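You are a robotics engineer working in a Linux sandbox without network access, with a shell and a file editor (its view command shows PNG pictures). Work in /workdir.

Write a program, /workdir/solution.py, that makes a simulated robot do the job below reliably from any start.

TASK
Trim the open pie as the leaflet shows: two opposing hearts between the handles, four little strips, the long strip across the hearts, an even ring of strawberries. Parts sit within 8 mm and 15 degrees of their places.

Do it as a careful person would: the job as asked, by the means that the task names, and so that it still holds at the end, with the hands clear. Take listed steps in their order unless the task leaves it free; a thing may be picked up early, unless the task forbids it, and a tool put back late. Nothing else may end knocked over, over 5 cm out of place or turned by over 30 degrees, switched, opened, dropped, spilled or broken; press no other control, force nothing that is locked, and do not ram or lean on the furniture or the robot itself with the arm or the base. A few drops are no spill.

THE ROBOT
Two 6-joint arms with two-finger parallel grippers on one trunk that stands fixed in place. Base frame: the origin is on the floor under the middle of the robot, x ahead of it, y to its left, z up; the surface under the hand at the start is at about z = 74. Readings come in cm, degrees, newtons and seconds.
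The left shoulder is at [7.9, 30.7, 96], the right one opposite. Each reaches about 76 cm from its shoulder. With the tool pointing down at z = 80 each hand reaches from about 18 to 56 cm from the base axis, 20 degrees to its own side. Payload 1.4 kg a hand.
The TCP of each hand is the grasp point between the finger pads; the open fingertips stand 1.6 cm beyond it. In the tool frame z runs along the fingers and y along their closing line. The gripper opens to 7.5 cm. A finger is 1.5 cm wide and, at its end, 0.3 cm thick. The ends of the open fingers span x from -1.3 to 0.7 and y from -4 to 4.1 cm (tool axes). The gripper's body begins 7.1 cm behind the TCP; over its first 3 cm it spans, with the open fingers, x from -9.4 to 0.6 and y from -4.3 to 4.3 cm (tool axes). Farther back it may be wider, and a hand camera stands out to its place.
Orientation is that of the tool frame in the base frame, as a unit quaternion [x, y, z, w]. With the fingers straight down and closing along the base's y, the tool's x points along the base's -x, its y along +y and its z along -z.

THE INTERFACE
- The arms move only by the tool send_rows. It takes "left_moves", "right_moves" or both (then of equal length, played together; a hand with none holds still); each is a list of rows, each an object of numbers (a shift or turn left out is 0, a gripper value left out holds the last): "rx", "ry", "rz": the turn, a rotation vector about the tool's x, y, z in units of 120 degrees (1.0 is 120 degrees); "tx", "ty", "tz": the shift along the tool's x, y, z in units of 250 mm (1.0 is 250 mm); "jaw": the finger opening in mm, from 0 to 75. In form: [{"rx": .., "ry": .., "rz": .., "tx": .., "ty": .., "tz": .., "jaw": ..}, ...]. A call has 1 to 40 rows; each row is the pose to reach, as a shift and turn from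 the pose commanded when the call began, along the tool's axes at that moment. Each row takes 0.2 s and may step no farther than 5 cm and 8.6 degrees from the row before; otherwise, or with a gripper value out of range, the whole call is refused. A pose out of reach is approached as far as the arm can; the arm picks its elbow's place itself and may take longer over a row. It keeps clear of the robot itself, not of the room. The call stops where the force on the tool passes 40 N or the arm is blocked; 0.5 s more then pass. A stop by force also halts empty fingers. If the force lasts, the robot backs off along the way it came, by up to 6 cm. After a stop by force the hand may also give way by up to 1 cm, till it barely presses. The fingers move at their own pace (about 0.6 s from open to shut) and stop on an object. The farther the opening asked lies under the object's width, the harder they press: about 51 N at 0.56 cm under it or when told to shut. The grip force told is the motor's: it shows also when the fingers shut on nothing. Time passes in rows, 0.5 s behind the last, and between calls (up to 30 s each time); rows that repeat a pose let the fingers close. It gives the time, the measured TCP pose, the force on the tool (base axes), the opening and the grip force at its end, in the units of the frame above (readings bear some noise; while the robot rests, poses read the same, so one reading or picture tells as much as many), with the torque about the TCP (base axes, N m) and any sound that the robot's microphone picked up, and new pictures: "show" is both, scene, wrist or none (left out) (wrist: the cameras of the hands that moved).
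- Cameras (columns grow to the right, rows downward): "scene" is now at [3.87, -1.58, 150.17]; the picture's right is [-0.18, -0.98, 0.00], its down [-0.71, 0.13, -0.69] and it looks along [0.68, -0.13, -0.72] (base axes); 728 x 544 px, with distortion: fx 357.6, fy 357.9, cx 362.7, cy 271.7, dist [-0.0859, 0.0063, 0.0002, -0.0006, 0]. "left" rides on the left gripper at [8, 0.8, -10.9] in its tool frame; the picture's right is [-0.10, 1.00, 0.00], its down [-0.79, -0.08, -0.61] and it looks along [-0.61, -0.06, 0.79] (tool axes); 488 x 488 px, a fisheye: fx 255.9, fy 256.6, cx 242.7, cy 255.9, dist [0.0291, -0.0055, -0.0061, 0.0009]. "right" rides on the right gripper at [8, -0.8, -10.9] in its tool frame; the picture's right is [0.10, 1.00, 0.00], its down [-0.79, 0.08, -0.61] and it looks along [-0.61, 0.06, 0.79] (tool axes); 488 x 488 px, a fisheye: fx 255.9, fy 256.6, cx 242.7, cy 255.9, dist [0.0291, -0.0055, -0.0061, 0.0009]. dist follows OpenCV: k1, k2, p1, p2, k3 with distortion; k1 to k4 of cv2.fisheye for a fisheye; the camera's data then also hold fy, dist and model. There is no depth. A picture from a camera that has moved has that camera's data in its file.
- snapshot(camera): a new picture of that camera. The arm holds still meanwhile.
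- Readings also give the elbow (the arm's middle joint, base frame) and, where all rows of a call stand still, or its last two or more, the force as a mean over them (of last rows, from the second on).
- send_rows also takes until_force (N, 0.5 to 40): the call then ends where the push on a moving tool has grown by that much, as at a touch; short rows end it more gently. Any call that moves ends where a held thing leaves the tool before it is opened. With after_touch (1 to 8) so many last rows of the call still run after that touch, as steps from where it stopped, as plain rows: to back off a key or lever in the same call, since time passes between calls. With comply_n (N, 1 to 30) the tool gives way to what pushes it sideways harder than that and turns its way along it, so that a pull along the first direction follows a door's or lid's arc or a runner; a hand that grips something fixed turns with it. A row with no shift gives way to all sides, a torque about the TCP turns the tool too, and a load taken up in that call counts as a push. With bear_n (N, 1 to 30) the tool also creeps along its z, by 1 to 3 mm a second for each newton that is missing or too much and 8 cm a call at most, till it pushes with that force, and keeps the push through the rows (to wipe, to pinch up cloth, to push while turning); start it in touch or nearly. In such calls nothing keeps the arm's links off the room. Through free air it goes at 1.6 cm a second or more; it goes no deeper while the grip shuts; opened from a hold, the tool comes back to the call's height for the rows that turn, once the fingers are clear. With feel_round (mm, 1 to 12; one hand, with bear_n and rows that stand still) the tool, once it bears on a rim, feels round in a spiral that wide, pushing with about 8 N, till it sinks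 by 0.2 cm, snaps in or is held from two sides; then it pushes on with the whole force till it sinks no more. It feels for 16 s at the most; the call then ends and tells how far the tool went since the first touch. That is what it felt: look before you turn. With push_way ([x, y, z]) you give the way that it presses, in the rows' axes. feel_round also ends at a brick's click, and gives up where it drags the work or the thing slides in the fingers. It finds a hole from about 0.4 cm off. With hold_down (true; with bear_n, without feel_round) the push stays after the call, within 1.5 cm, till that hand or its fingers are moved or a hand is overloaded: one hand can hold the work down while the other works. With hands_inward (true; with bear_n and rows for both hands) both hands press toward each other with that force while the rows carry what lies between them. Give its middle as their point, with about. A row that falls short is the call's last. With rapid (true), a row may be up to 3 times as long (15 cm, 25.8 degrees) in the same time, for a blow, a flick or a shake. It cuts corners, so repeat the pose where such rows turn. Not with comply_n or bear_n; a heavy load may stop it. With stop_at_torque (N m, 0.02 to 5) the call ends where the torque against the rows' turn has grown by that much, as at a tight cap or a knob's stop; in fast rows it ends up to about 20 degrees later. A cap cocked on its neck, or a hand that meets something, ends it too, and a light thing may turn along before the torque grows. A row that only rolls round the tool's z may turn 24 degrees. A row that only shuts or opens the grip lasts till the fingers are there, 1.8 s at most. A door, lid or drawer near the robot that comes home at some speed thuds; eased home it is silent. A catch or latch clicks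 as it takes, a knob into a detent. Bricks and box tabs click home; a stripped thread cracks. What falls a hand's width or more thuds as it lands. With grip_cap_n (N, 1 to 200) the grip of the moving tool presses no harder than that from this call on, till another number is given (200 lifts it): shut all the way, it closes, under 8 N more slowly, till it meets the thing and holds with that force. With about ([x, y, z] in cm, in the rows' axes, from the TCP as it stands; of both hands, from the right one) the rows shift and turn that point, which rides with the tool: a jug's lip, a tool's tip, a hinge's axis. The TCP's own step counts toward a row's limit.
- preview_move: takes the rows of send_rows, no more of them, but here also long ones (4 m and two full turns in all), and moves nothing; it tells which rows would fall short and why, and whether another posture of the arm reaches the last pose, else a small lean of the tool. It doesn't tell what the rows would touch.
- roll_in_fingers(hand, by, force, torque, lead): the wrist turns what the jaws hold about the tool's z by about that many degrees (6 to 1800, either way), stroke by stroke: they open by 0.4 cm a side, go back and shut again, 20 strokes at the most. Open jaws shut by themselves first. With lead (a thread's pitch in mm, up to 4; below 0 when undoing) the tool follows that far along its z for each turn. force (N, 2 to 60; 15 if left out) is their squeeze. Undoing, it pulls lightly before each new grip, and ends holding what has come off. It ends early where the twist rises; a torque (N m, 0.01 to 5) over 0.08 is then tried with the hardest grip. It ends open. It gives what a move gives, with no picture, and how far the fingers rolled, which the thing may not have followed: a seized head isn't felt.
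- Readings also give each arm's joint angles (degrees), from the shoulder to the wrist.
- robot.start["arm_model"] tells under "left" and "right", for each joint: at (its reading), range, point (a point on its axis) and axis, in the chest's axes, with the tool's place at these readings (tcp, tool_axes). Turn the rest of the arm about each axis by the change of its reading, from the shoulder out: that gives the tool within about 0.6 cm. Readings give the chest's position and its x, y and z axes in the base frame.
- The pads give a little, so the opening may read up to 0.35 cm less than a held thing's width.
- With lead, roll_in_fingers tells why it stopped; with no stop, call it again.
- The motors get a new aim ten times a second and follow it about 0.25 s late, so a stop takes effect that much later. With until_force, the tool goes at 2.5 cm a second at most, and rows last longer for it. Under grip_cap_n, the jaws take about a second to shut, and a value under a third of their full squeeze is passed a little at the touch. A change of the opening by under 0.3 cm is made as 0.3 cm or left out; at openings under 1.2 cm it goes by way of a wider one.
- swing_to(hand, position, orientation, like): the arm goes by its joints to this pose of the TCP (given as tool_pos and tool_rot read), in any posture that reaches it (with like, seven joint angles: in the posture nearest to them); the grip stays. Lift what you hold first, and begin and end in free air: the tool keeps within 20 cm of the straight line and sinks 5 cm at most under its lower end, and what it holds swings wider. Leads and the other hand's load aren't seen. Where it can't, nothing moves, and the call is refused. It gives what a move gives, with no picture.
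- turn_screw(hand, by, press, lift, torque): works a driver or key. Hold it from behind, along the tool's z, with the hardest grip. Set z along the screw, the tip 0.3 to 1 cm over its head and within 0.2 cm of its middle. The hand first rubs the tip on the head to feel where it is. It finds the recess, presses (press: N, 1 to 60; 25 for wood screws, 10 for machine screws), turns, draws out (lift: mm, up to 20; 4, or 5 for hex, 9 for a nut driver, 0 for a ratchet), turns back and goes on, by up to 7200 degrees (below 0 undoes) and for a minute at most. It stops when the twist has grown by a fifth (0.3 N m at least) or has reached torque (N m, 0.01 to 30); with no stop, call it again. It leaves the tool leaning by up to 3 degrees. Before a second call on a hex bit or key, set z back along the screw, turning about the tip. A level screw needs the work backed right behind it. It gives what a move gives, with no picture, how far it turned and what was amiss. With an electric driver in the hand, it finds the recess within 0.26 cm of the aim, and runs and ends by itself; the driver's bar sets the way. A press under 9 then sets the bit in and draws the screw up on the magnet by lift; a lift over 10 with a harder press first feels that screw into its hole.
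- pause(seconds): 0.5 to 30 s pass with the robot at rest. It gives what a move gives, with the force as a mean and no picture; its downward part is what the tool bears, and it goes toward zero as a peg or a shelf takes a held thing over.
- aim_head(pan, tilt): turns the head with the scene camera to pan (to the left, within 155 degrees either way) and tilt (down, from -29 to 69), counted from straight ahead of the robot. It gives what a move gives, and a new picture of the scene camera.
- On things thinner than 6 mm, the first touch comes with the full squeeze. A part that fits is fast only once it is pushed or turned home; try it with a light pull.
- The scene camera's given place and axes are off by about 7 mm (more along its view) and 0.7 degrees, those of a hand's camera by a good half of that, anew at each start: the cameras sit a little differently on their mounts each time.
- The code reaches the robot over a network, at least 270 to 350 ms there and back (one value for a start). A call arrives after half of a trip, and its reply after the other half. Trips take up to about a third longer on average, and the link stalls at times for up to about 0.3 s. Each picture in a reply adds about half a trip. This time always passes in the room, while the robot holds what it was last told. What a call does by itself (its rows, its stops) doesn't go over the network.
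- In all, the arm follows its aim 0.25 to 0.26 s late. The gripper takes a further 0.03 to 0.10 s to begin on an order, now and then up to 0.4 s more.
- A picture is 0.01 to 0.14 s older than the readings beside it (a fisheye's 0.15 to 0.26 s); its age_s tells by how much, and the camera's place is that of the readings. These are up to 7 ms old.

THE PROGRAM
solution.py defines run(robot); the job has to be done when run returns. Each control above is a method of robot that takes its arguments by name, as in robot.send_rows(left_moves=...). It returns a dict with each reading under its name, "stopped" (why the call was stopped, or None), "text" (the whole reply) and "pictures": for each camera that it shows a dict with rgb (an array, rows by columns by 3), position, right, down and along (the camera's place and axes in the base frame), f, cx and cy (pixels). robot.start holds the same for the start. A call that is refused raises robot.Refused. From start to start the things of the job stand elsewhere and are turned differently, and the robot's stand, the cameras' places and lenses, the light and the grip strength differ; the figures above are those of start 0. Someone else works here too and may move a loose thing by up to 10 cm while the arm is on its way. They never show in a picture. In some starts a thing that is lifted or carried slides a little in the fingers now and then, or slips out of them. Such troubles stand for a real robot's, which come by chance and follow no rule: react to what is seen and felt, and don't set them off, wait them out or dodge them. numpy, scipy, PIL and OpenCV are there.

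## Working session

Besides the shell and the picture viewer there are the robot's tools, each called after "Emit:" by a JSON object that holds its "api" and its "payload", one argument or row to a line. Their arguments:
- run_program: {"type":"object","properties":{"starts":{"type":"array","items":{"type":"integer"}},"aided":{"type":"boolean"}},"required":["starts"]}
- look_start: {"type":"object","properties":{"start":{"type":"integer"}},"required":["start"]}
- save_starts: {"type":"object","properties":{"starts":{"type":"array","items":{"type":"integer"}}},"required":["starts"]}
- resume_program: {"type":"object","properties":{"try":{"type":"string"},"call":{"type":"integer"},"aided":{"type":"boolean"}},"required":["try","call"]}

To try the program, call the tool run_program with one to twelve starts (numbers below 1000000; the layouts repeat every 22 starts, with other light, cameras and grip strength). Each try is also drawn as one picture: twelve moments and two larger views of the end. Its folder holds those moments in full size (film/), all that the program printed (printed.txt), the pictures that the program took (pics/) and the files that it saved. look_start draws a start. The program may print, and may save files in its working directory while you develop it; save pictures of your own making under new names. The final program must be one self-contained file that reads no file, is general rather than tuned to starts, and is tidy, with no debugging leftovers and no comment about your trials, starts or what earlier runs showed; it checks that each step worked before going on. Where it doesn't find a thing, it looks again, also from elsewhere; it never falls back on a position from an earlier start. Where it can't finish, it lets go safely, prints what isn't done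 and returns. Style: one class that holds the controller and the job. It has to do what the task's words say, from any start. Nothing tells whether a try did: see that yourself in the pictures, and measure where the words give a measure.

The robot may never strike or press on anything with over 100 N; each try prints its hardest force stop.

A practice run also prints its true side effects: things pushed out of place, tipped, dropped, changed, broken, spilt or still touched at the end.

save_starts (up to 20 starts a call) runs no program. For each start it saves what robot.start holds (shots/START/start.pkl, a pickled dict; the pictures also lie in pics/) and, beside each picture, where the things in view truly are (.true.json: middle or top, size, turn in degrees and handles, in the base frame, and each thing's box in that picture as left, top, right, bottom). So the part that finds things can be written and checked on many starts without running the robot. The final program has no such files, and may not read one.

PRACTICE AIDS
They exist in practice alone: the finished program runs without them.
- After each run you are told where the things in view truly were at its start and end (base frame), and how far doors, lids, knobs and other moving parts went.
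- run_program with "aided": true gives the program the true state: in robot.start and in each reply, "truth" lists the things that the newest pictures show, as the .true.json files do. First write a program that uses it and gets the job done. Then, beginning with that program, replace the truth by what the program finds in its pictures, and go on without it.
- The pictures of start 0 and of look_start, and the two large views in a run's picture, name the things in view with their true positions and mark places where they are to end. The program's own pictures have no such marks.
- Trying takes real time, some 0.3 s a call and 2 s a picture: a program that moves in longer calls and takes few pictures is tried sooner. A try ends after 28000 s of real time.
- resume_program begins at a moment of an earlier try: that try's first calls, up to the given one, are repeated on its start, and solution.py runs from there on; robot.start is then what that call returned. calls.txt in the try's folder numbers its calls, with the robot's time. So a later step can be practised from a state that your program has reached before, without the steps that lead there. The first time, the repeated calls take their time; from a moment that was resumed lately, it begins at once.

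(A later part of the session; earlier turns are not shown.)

View /workdir/tmp/o.png

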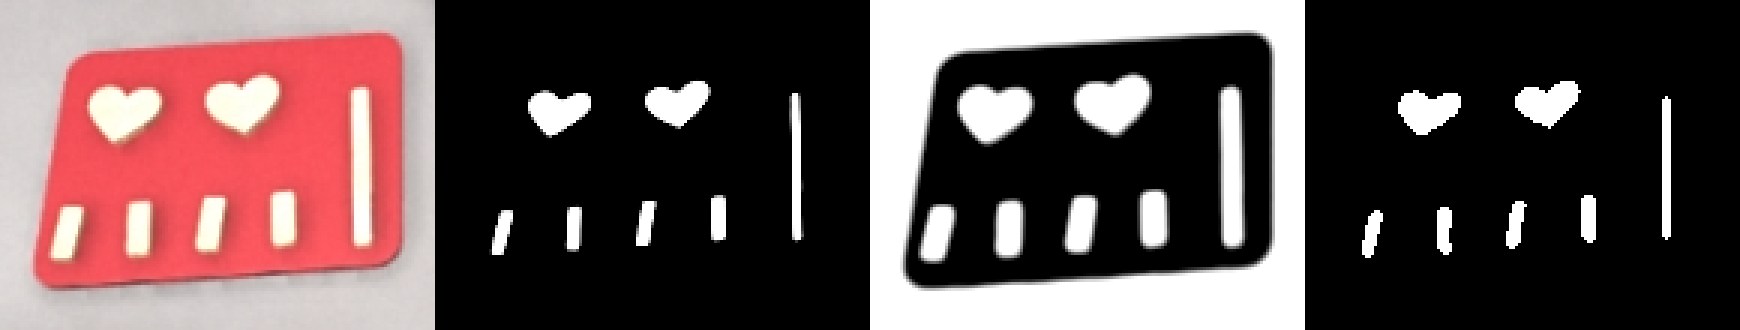

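```bash
cd /workdir && diff -r src tmp/src_067; cat src/p2_see.py
```

```text
diff -r src/p2_see.py tmp/src_067/p2_see.py
164d163
<             "glare": np.clip((image[..., 1] - 235) / 15, 0, 1),  # overexposed pastry has no colour left
207c206
<         return [(points[real], normals[real], ["pale", "cream", "glare"], 0.035)]
---
>         return [(points[real], normals[real], ["pale", "cream"], 0.035)]
378c377
<         mask = np.max([view.fields[name] for name in (("cream", "glare") if kind in PINCHES else ("red",))], 0) > 0.55
---
>         mask = view.fields["red" if kind in ("berry", "pie") else "cream"] > 0.55


class PieTrimmer:
    def __init__(self, robot):
        self.robot, self.reading = robot, robot.start
        self.state, self.spread = np.zeros(0), np.zeros((0, 0))
        self.head = self.allot(HEAD_SPREAD)
        self.arms = {hand: self.new_arm(hand) for hand in HANDS}
        self.pie = self.new_thing("pie")
        self.parts = [self.new_thing(kind) for kind, *_ in DESIGN]
        self.tint, self.looks, self.home = {}, 0, None
        self.ground = np.full(MAP_SHAPE, TABLE, np.float32)
        self.table, self.clutter = np.ones(MAP_SHAPE, bool), np.zeros(MAP_SHAPE, bool)
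        self.reserved, self.red_board = np.zeros(MAP_SHAPE, bool), np.zeros(MAP_SHAPE, np.uint8)

    # ---- What is known: the filter's state ----

    def allot(self, spread):
        slots = np.arange(len(spread)) + len(self.state)
        self.state = np.r_[self.state, np.zeros(len(spread))]
        self.spread = np.pad(self.spread, (0, len(spread)))
        self.spread[slots, slots] = np.square(spread)
        return slots

    def new_arm(self, hand):
        q = self.joints(hand)
        mount = inverse(shift(arm_base(hand)) @ forward(q)) @ self.told_pose(self.reading["pictures"][hand])
        arm = Record(slots=self.allot(ARM_SPREAD), mount=mount, last_look=q, lean=0.0, command=q, in_step=False,
                     lag=FRICTION_LAG.copy(), sag=np.zeros(6), parked=False, held=None)
        self.state[arm.slots[SLACK]] = BACKLASH
        return arm

    def new_thing(self, kind):
        return Record(kind=kind, slots=self.allot(np.zeros(6)), origin=None, hand=None, seen=-1, lost=True,
                      sought=False, place=None, setbacks=0, doubts=0, patience=0, unlikely=0.0)

    def joints(self, hand):
        angles, side = self.reading[hand + "_joint angles"], SIDE[hand]
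        return np.array([-side * angles[0], angles[1], angles[3] - ELBOW_KINK, angles[4] + ELBOW_KINK,
                         -side * (angles[5] - 90), -side * angles[6]])

    def jaw(self, hand):
        return self.reading[hand + "_gripper_width"]

    def arm_errors(self, hand, state):
        """Where the arm's base truly is, and by how much its joints truly differ from their readings."""
        arm = self.arms[hand]
        errors = state[..., arm.slots]
        offset = errors[..., OFFSET] + errors[..., LOCAL]
        offset[..., 0] -= errors[..., SLACK] * arm.lean
        return shift(arm_base(hand)) @ rigid(errors[..., STAND]), offset

    def tool_pose(self, hand, q=None, state=None):
        base, offset = self.arm_errors(hand, self.state if state is None else state)
        return base @ forward((self.joints(hand) if q is None else q) + offset)

    def joints_for(self, hand, pose):
        base, offset = self.arm_errors(hand, self.state)
        return backward(inverse(base) @ pose) - offset

    @staticmethod
    def told_pose(picture):
        pose = shift(picture["position"])
        left, _, right = np.linalg.svd(np.transpose([picture[axis] for axis in ("right", "down", "along")]))
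        pose[:3, :3] = left @ right
        return pose

    def camera_pose(self, view, state=None):
        state = self.state if state is None else state
        if view.camera == "scene":
            return self.told_pose(view.lens) @ rigid(state[..., self.head])
        arm = self.arms[view.camera]
        return self.tool_pose(view.camera, state=state) @ arm.mount @ rigid(state[..., arm.slots[MOUNT]])

    def local_pose(self, thing, state=None):
        """A thing's pose in the room, or in the hand that holds it."""
        if thing.kind == "fingers":
            return thing.origin
        error = rigid((self.state if state is None else state)[..., thing.slots])
        pose = error @ thing.origin
        pose[..., :3, 3] = error[..., :3, 3] + thing.origin[:3, 3]
        return pose

    def pose(self, thing, state=None):
        pose = self.local_pose(thing, state)
        return self.tool_pose(thing.hand, state=state) @ pose if thing.hand else pose

    def position(self, thing):
        return self.pose(thing)[:3, 3]

    def corners(self, thing):
        return apply(self.pose(thing), SHAPES[thing.kind])

    def suppose(self, thing, pose, spread, hand=None):
        """Forget where the thing was, and take it to be about here."""
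        thing.origin, thing.hand = pose, hand
        self.state[thing.slots] = self.spread[thing.slots] = self.spread[:, thing.slots] = 0
        self.spread[thing.slots, thing.slots] = np.square(spread)

    def suppose_resting(self, thing, spot, yaw, lying=False, spread=(1.5, 30.0)):
        floor, doubt = self.floor_under(thing, spot)
        pose = resting_pose(thing.kind, spot, floor, yaw, LYING_TILT * lying)
        rock = 0.02 if thing is self.pie else 0.3 + 10 * doubt
        spin = 0.0 if thing.kind == "berry" and not lying else spread[1]
        self.suppose(thing, pose, [spread[0], spread[0], doubt, rock, rock, spin])

    def floor_under(self, thing, spot):
        """The height of what a thing at this spot rests on, and how sure that is."""
        if thing is self.pie:
            return TABLE, 0.02
        if self.on_pie(spot):
            under = [other for other in self.resting() if other is not thing and other.kind == "heart"
                     and thing.kind == "long strip" and length(self.position(other)[:2] - spot[:2]) < 5]
            return FILLING + PASTRY_THICKNESS * bool(under), 0.08
        around = self.ground[cells(spot[:2] + circle(1.5, 8))]
        if np.ptp(around) == 0:
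            return float(around[0]), 0.04
        return (TABLE + BOARD) / 2, 0.4

    def on_pie(self, spot, radius=12.0):
        return self.pie.origin is not None and length(spot[:2] - self.position(self.pie)[:2]) < radius

    def is_on_hearts(self, thing):
        return thing.kind == "long strip" and not thing.hand and thing.origin[Z, 3] > FILLING + PASTRY_THICKNESS

    def resting(self):
        return [part for part in self.parts if part.origin is not None and not part.hand]

    def is_lying(self, thing):
        return thing.kind == "berry" and self.pose(thing)[Z, Z] < 0.8

    def yaw(self, thing, pose=None):
        pose = self.pose(thing) if pose is None else pose
        return bearing(pose[:3, Z] if thing.kind == "berry" and pose[Z, Z] < 0.8 else pose[:3, X])

    # ---- Seeing ----

    def make_view(self, camera, picture):
        """Turn a picture into colour fields, and mark what the hand itself hides."""
        view = Record(camera=camera, lens=picture)
        image = cv2.GaussianBlur(np.asarray(picture["rgb"], np.float32), (0, 0), 0.8)
        view.hidden = np.ones(image.shape[:2], np.uint8)
        view.hidden[4:-4, 4:-4] = 0
        if camera != "scene":
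            rows, columns = np.indices(view.hidden.shape)
            view.hidden[np.hypot(columns - picture["cx"], rows - picture["cy"]) > 1.08 * picture["f"]] = 1
        if camera not in self.tint:
            pixels = self.pixels(view, np.c_[(*combinations(np.arange(28, 76), np.arange(-70, 40)),
                                              np.full(48 * 110, TABLE))])
            colours = sample(image, pixels)[:, 0]
            grey = colours[(colours.min(1) > 50) & (np.ptp(colours, axis=1) < 0.22 * colours.max(1))]
            self.tint[camera] = np.median(grey / grey.mean(1, keepdims=True), 0) if len(grey) else np.ones(3)
        view.image = image / self.tint[camera].astype(np.float32)
        red, green, blue = np.moveaxis(view.image, -1, 0)
        redness = (red - green) / (red + green + 8)
        cream = np.clip(((green - blue) / (green + blue + 30) - 0.2 * np.maximum(redness, 0)) / 0.085, 0, 1)
        depth = np.maximum((red - blue) / (red + blue + 8), 0.45)
        ripe = 1.15 * np.log(np.maximum(red - green, 17) + 10) + 2.35 * depth - 4.85
        view.fields = {
            "red": np.clip(redness / 0.45, 0, 1),
            "ripe": cv2.morphologyEx(ripe, cv2.MORPH_CLOSE, disc(2)),  # tells a berry from the filling
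            "filling": np.clip((redness - 0.12) / 0.4, 0, 1),
            "cream": cream,
            "glare": np.clip((image[..., 1] - 235) / 15, 0, 1),  # overexposed pastry has no colour left
            "pale": np.clip((0.38 - redness) / 0.3, 0, 1),
            "blue": np.clip((blue - red) / (blue + red + 20) / 0.065, 0, 1),
            "dark": -np.log(red + 12) / 0.7,
        }
        return view

    def pixels(self, view, points):
        return project(view.lens, apply(inverse(self.camera_pose(view)), points))

    def hide_hand(self, view):
        jaw, tool = self.jaw(view.camera), self.tool_pose(view.camera)
        for solid in (*fingers(FINGER_END, jaw), *fingers(FINGER_ROOT, jaw), PALM, MOTOR):
            fill_hull(view.hidden, self.pixels(view, apply(tool, solid)), 1, rim=3)

    def silhouettes(self, view, things, rim):
        mask = np.zeros_like(view.hidden)
        into_camera = inverse(self.camera_pose(view))
        for thing in things:
            points = apply(into_camera @ self.pose(thing), SHAPES[thing.kind])
            if unit(points.mean(0))[Z] > 0.1:
                fill_hull(mask, project(view.lens, points), 1, rim)
        return mask

    def crust_mask(self, view):
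        mask, pie = self.silhouettes(view, [self.pie], 1), self.pose(self.pie)
        filling = filling_outline((inverse(pie) @ self.camera_pose(view))[:3, 3])[0] * [0.97, 0.97, 1]
        fill_hull(mask, self.pixels(view, apply(pie, filling)), 0)
        return mask

    def edges_of(self, view, thing, eye):
        """The outlines of a thing that can be followed: points, normals, colour fields and model error."""
        if thing.kind == "pie":
            return [(*filling_outline(eye), ["filling"], 0.08), (*handles_outline(eye), ["blue"], 0.06)]
        if thing.kind == "fingers":
            pairs = [outline(finger, eye, 70) for finger in fingers(FINGER_END, self.jaw(view.camera))]
            return [(points[points[:, Z] > -0.5], normals[points[:, Z] > -0.5], ["dark"], 0.03)
                    for points, normals in pairs]
        shape = self.arms[thing.hand].held.shape if thing.hand else SHAPES[thing.kind]
        points, normals = outline(shape, eye, 70 if self.is_on_hearts(thing) else 40)
        real = (thing.kind != "heart") | (abs(points[:, X]) > 0.9) | (points[:, Y] < 0)
        if thing.kind == "berry":
            return [(points, normals, *((["ripe"], 0.12) if self.is_on_pie(thing) else (["red", "ripe"], 0.035)))]
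        return [(points[real], normals[real], ["pale", "cream", "glare"], 0.035)]

    def fit(self, view, thing):
        """Pull a thing's outline onto the edges in a view. Gives the filter's update and how well it fits."""
        camera_slots = self.head if view.camera == "scene" else self.arms[view.camera].slots
        slots = thing.slots if thing.hand and thing.kind != "fingers" else np.r_[camera_slots, thing.slots]
        prior = self.spread[np.ix_(slots, slots)]
        nudges = np.zeros((len(slots) + 1, len(self.state)))
        nudges[np.arange(len(slots)) + 1, slots] = 1e-3
        others = [other for other in self.parts if other is not thing and not other.lost]
        covered = self.silhouettes(view, others, 2) | view.hidden
        if thing.kind in PINCHES and not self.pie.lost:
            covered |= self.crust_mask(view)
        behind_pie = covered | self.silhouettes(view, [self.pie] * (thing is not self.pie and not self.pie.lost), 2)
        change, reach, focal = np.zeros(len(slots)), None, view.lens["f"]
        result = Record(shown=0.0, misfit=1.0, surprise=0.0, gain=None)
        for rounds_left in range(12, 0, -1):
            states = self.state + nudges
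            states[:, slots] += change
            poses = self.pose(thing, states)
            relative = inverse(self.camera_pose(view, states)) @ poses
            if unit(relative[0, :3, 3])[Z] < 0.2:
                return result
            found, total, shown = [], 0, 0
            for points, normals, fields, error in self.edges_of(view, thing, inverse(relative[0])[:3, 3]):
                if not len(points):
                    continue
                seen_at = apply(relative, points)
                normals = normals @ relative[0, :3, :3].T
                pixels = project(view.lens, seen_at[0])
                across = unit(project(view.lens, seen_at[0] + 0.01 * normals) - pixels)
                scale = focal / length(seen_at[0])
                slope = 1e3 * np.einsum("nkj,kj->kn", seen_at[1:] - seen_at[0], normals) * scale[:, None]
                if reach is None:
                    reach = np.clip(2 + 2.5 * np.sqrt(np.sum(slope @ prior * slope, 1).mean()), 4, 70)
                offset, good = find_edges([view.fields[name] for name in fields], pixels, across, reach)
                low = apply(poses[0], points)[:, Z] < FILLING - 0.5
                free = [np.where(low, sample(behind_pie, at, 1)[:, 0], sample(covered, at, 1)[:, 0]) == 0
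                        for at in (pixels, pixels + offset[:, None] * across)]
                total, shown = total + len(points), shown + free[0].sum()
                miss = np.sum(rays(view.lens, pixels + offset[:, None] * across) * normals, 1) * focal
                found.append(np.c_[miss, np.hypot(0.3, error * scale), slope][good & free[0] & free[1]])
            found = np.vstack(found)
            result.shown = shown / total / (BESIDE_HEARTS if self.is_on_hearts(thing) else 1.0)
            if len(found) < 8:
                return Record(shown=result.shown, misfit=1.0, surprise=0.0, gain=None)
            miss, noise, slope = found[:, 0], found[:, 1], found[:, 2:]
            weight = 1 / (1 + (miss / np.maximum(reach / 2, 2 * noise)) ** 2) ** 2 / noise ** 2
            weight *= min(1.0, (30 if thing is self.pie else 12) / shown)
            weights = np.diag(weight) - np.outer(weight, weight) / (weight.sum() + 4.0)
            information = slope.T @ weights @ slope
            solver = np.linalg.inv(np.eye(len(slots)) + information @ prior)
            gain = solver @ slope.T @ weights @ (miss + slope @ change)
            step, change = slope @ (prior @ gain - change), prior @ gain
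            if reach <= 3 and (abs(step).max() < 0.3 or rounds_left == 1):
                break
            reach = max(3.0, min(0.65 * reach, 3.0 * 1.6 ** (rounds_left - 3)))
        miss = miss - step
        miss -= np.clip(np.median(miss), -1, 1)
        result.misfit = (np.minimum((miss / (3 * noise)) ** 2, 1).sum() + shown - len(miss)) / shown
        result.surprise, result.slots = gain @ prior @ gain, slots
        result.gain, result.shrink = gain, solver @ information
        return result

    def accept(self, thing, fit):
        link = self.spread[:, fit.slots]
        self.state += link @ fit.gain
        self.spread -= link @ fit.shrink @ link.T
        self.spread = (self.spread + self.spread.T) / 2
        thing.seen, thing.lost, thing.sought, thing.doubts = self.looks, False, False, 0

    def try_guess(self, view, thing, guess):
        self.suppose_resting(thing, *guess, spread=(2.0, 12.0) if thing is self.pie else (0.6, 25.0))
        return self.fit(view, thing)

    def best_guess(self, view, thing, spot, stances=None):
        """The resting pose (spot, yaw, lying) near a spot in which a thing fits a view best, and its misfit."""
        if thing.kind == "berry":
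            in_ring = self.on_pie(spot) and any(length(self.goals(index)[0, :2, 3] - spot[:2]) < 0.9 for index in RING)
            guesses = [(spot, yaw, lying) for lying in stances or (False, True)[:2 - in_ring]
                       for yaw in range(0, 360, 45 if lying else 360)]
        else:
            count = {"heart": 10, "little strip": 5, "long strip": 12, "pie": 12}[thing.kind]
            guesses = [(spot, yaw, False) for yaw in np.arange(count) * SYMMETRY[thing.kind] / count]
        before, scores = (self.state.copy(), self.spread.copy(), thing.origin), []
        for guess in guesses:
            fit = self.try_guess(view, thing, guess)
            scores.append(fit.misfit + 0.04 * guess[2] + (fit.shown < 0.45))
        self.state, self.spread, thing.origin = before
        return Record(guess=guesses[np.argmin(scores)], misfit=min(scores))

    def adopt(self, view, thing, guess):
        before = None if thing.origin is None else self.pose(thing)
        thing.unlikely *= before is not None and self.is_lying(thing) == guess[2]
        fit = self.try_guess(view, thing, guess)
        if fit.gain is not None:
            self.accept(thing, fit)
        if thing is self.pie and before is not None:
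            self.take_along(before)

    def take_along(self, before):
        """The pie has moved from this pose, and with it all that lies on it: the parts now share its error."""
        after = min(alike("pie", self.pose(self.pie)), key=lambda pose: -pose[:3, X] @ before[:3, X])
        self.pie.origin = self.pie.origin @ inverse(self.pose(self.pie)) @ after
        for part in self.resting():
            if length(self.position(part)[:2] - before[:2, 3]) < 12.0:
                self.suppose(part, after @ inverse(before) @ self.pose(part), RIDING)
                lever, link = np.radians(self.position(part) - after[:3, 3]), np.eye(6)
                link[:3, 3:] = np.cross(np.eye(3), lever).T
                self.spread[part.slots] += link @ self.spread[self.pie.slots]
                self.spread[:, part.slots] += self.spread[:, self.pie.slots] @ link.T

    def follow(self, view, thing):
        """Check a thing at the place where it is believed to be.

        A part on the pie is doubted only where the pie itself fits, and is given one more chance.
        More are given to one that was given up too soon before.
        """
        fit, riding = self.fit(view, thing), thing is not self.pie and self.is_on_pie(thing)
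        good = fit.shown > 0.3 and fit.misfit < 0.45 and fit.surprise < 25
        if riding and self.pie.seen < self.looks and not good:
            return
        eye = self.camera_pose(view)[:3, 3]
        distance = length(self.position(thing) - eye)
        near = distance < 36 and (eye[Z] - FILLING > 0.42 * distance or not self.is_on_pie(thing))
        settled = riding and not thing.lost
        clear = near or view.camera == "scene" and not (settled and thing.kind == "berry")
        gone = clear and fit.shown > 0.6 and (fit.misfit > 0.6 or fit.surprise > 25)
        thing.doubts += gone
        if near and riding and thing.kind == "berry" and fit.shown > 0.6:
            guess = self.other_stance(view, thing)
            if guess:
                return self.adopt(view, thing, guess)
        vague = not good or thing.kind == "berry" and fit.misfit > 0.12
        if near and thing is not self.pie and fit.shown > 0.6 and (thing.doubts > 1 if settled else vague):
            best = self.best_guess(view, thing, self.position(thing))
            if best.misfit < (0.6 * fit.misfit if good else 0.3) and not self.is_taken(thing, best.guess[0]):
                return self.adopt(view, thing, best.guess)
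        if good:
            thing.patience += 2 * (thing.lost and thing.doubts > 0 and not self.is_on_pie(thing))
            self.accept(thing, fit)
        elif gone and thing.doubts > settled + thing.patience:
            thing.lost = True

    def other_stance(self, view, berry):
        """A berry shows poorly against the filling, so it takes several views to tell that it has fallen over,
        or that it stands after all. Once they do, this gives its pose."""
        lying, spot = self.is_lying(berry), self.position(berry)
        same, other = (self.best_guess(view, berry, spot, [stance]) for stance in (lying, not lying))
        berry.unlikely = max(berry.unlikely + np.log((same.misfit + 0.02) / (other.misfit + 0.02)) - 0.1, 0.0)
        return other.guess if berry.unlikely > 2.0 and other.misfit < 0.35 else None

    def follow_held(self, view, hand):
        """See how the thing sits in the fingers; it may have slid."""
        held = self.arms[hand].held
        for spread, misfit in ((SEATED, 0.25), (SLID, 0.3)):
            self.suppose(held.thing, held.seat, spread, hand)
            fit = self.fit(view, held.thing)
            if fit.misfit < misfit and fit.surprise < 12:
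                self.accept(held.thing, fit)
                held.seat = self.local_pose(held.thing) if spread is SLID else held.seat
                return
        self.suppose(held.thing, held.seat, SEATED, hand)

    def is_taken(self, thing, spot):
        return any(other is not thing and other.kind == thing.kind and not other.lost
                   and length(self.position(other)[:2] - spot[:2]) < 1.5 for other in self.resting())

    def candidates(self, view, kind):
        """Spots where a patch of the kind's colour and size shows that no known thing accounts for."""
        known = [thing for thing in self.parts if not thing.lost and kind != "pie"]
        mask = np.max([view.fields[name] for name in (("cream", "glare") if kind in PINCHES else ("red",))], 0) > 0.55
        if kind == "berry" and not self.pie.lost:
            filling = mask & (self.silhouettes(view, [self.pie], 2) > 0)
            fallen = any(part.lost and part.origin is not None and part.kind == kind for part in self.parts)
            level = np.median(view.fields["ripe"][filling]) + 0.6 if fallen and filling.any() else np.inf
            mask &= ~filling | (view.fields["ripe"] > level)
        mask &= (view.hidden == 0) & (self.silhouettes(view, known, 2) == 0)
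        mask = cv2.morphologyEx(mask.astype(np.uint8), cv2.MORPH_OPEN, disc(1))
        mask = cv2.morphologyEx(mask, cv2.MORPH_CLOSE, disc(1))
        _, labels, stats, middles = cv2.connectedComponentsWithStats(mask)
        least, most = {"heart": (7, 26), "little strip": (2, 9), "long strip": (6, 22),
                       "berry": (2.5, 24), "pie": (100, 480)}[kind]
        camera, spots = self.camera_pose(view), []
        for label in np.flatnonzero(stats[1:, cv2.CC_STAT_AREA] > 15) + 1:
            pixels = middles[label][None]
            if kind == "berry":
                depth = ndimage.gaussian_filter(ndimage.distance_transform_edt(labels == label), 1.0)
                tops = (depth == ndimage.maximum_filter(depth, 5)) & (depth > 0.7 * depth.max())
                pixels = np.argwhere(tops)[:4, ::-1]
            for ray in rays(view.lens, pixels) @ camera[:3, :3].T:
                if ray[Z] > -0.2:
                    continue
                upper, lower, behind = (camera[:3, 3] + ray * (height - camera[Z, 3]) / ray[Z]
                                        for height in (FILLING + 0.4, BOARD + (0.9 if kind == "berry" else 0.4), BOARD))
                spot = upper if kind == "pie" or self.on_pie(upper) else lower
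                area = stats[label, cv2.CC_STAT_AREA] * (length(spot - camera[:3, 3]) / view.lens["f"]) ** 2
                is_crust = kind in PINCHES and self.on_pie(spot) and not self.on_pie(spot, 10.0)
                is_board = kind == "berry" and spot is lower and self.red_board[cells(behind[:2] + circle(1.5))].any()
                if least < area < most and not (is_crust or is_board) and min(self.reaches(spot)) < 81:
                    spots.append(spot)
        return spots

    def is_open_table(self, spot):
        """Whether the map has bare table here. Elsewhere a thing may still stand, but has to fit very well."""
        by_table = self.table[cells(spot[:2] + circle(8.0))].any()
        return by_table and not self.clutter[cells(spot[:2] + circle(1.5))].all()

    def discover(self, view, kind):
        """Give the lost things of a kind the unexplained patches that fit best."""
        lost = [thing for thing in (self.pie, *self.parts) if thing.kind == kind and thing.lost and not thing.hand]
        spots = self.candidates(view, kind) if lost else []
        if self.pie.seen < self.looks:
            spots = [spot for spot in spots if kind == "pie" or not self.on_pie(spot)]
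        elif lost and kind == "long strip":
            spots.append(self.position(self.pie))  # across the hearts it makes no patch of its own
        for find in sorted((self.best_guess(view, lost[0], spot) for spot in spots), key=lambda find: find.misfit):
            spot = find.guess[0]
            lost.sort(key=lambda thing: 15 if thing.origin is None else length(self.position(thing) - spot))
            if lost and find.misfit < (0.35 if self.is_open_table(spot) else 0.1) and not self.is_taken(lost[0], spot):
                self.adopt(view, lost.pop(0), find.guess)

    def study(self, view):
        """Bring everything that is known up to date with a view."""
        self.looks += 1
        if view.camera != "scene":
            arm, q = self.arms[view.camera], self.joints(view.camera)
            kept, slots = 0.93 * np.exp(-length(q - arm.last_look) / 50), arm.slots[LOCAL]
            arm.last_look = q
            self.state[slots] *= kept
            self.spread[slots] *= kept
            self.spread[:, slots] *= kept
            self.spread[slots, slots] += (1 - kept ** 2) * LOCAL_SPREAD ** 2
            if not arm.held:
                tips = Record(kind="fingers", slots=np.zeros(0, int), origin=np.eye(4), hand=view.camera)
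                fit = self.fit(view, tips)
                if fit.misfit < 0.4:
                    self.accept(tips, fit)
            self.hide_hand(view)
            if arm.held:
                self.follow_held(view, view.camera)
        # The crust's crimps repeat, and the handles that settle the pie's turn show best from the head.
        if self.pie.origin is not None and not (self.pie.lost and view.camera == "scene"):
            self.follow(view, self.pie)
        if view.camera == "scene" or self.pie.sought:
            self.discover(view, "pie")
        middle = self.camera_pose(view)[:3, 3]
        for thing in sorted(self.resting(), key=lambda part: length(self.position(part) - middle)):
            self.follow(view, thing)
        for kind in ("long strip", "heart", "little strip", "berry"):
            self.discover(view, kind)

    def map_table(self, view):
        """Map the table's top, the two boards on it, and whatever else stands there."""
        rows, columns = np.indices(MAP_SHAPE).reshape(2, -1)
        points = np.c_[np.c_[rows, columns] * CELL + MAP_CORNER, np.full(len(rows), BOARD)]
        pixels = self.pixels(view, points).reshape(MAP_SHAPE + (2,))
        image = np.log(cv2.GaussianBlur(view.image, (0, 0), 1.2) + 10)
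        rough = np.hypot(cv2.Sobel(image, -1, 1, 0), cv2.Sobel(image, -1, 0, 1)).max(2) / 8
        plain = (rough < 0.022) & (np.ptp(image, axis=2) < 0.17) & (view.hidden == 0)
        plain, colours = sample(plain.astype(np.uint8), pixels), sample(image, pixels)
        bare, reds = patches_of(plain, 1.5), patches_of(sample(view.fields["red"], pixels) > 0.6, 3.0)
        if not bare or not reds:
            raise Trouble("the table with the pie was not found")
        colours, (rows, columns) = colours - colours[bare[0]].mean(0), np.nonzero(bare[0])
        accounted = np.any([patch for patch in bare if np.median(colours[patch, 1]) > -0.45
                            and rows.mean() <= np.nonzero(patch)[0].mean()
                            and columns.min() - 10 / CELL < np.nonzero(patch)[1].mean() < columns.max() + 10 / CELL],
                           0).astype(np.uint8)
        table = np.zeros_like(accounted)
        fill_hull(table, np.argwhere(accounted)[:, ::-1], 1)
        fill_hull(accounted, np.argwhere(reds[0])[:, ::-1], 1, rim=int(6 / CELL))
        self.table, self.ground[:], self.red_board[:] = table > 0, TABLE, 0
        for field in (image.min(2) / 0.2, view.fields["red"] / 0.4):
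            corners = find_board(sample(field, pixels))
            fill_hull(self.ground, corners, BOARD)
            fill_hull(accounted, corners, 1, rim=int(3 / CELL))
        fill_hull(self.red_board, corners, 1)
        like_table = (colours[..., 1] > -0.3) & (colours[..., 1] < 0.15) & (np.ptp(colours, axis=2) < 0.09)
        gaps = opened((plain > 0) & like_table, 1.0)
        self.clutter = opened(self.table & ~gaps & (accounted == 0), 5.5)

    def unclutter(self, parts):
        """Where a part stands, nothing else does: what is mapped right around it is its own image, or shadow."""
        clutter = self.clutter.astype(np.uint8)
        for part in parts:
            if not part.lost:
                draw(clutter, self.position(part)[:2] + circle(4.0), 0)
        self.clutter = opened(clutter, 5.5)
```

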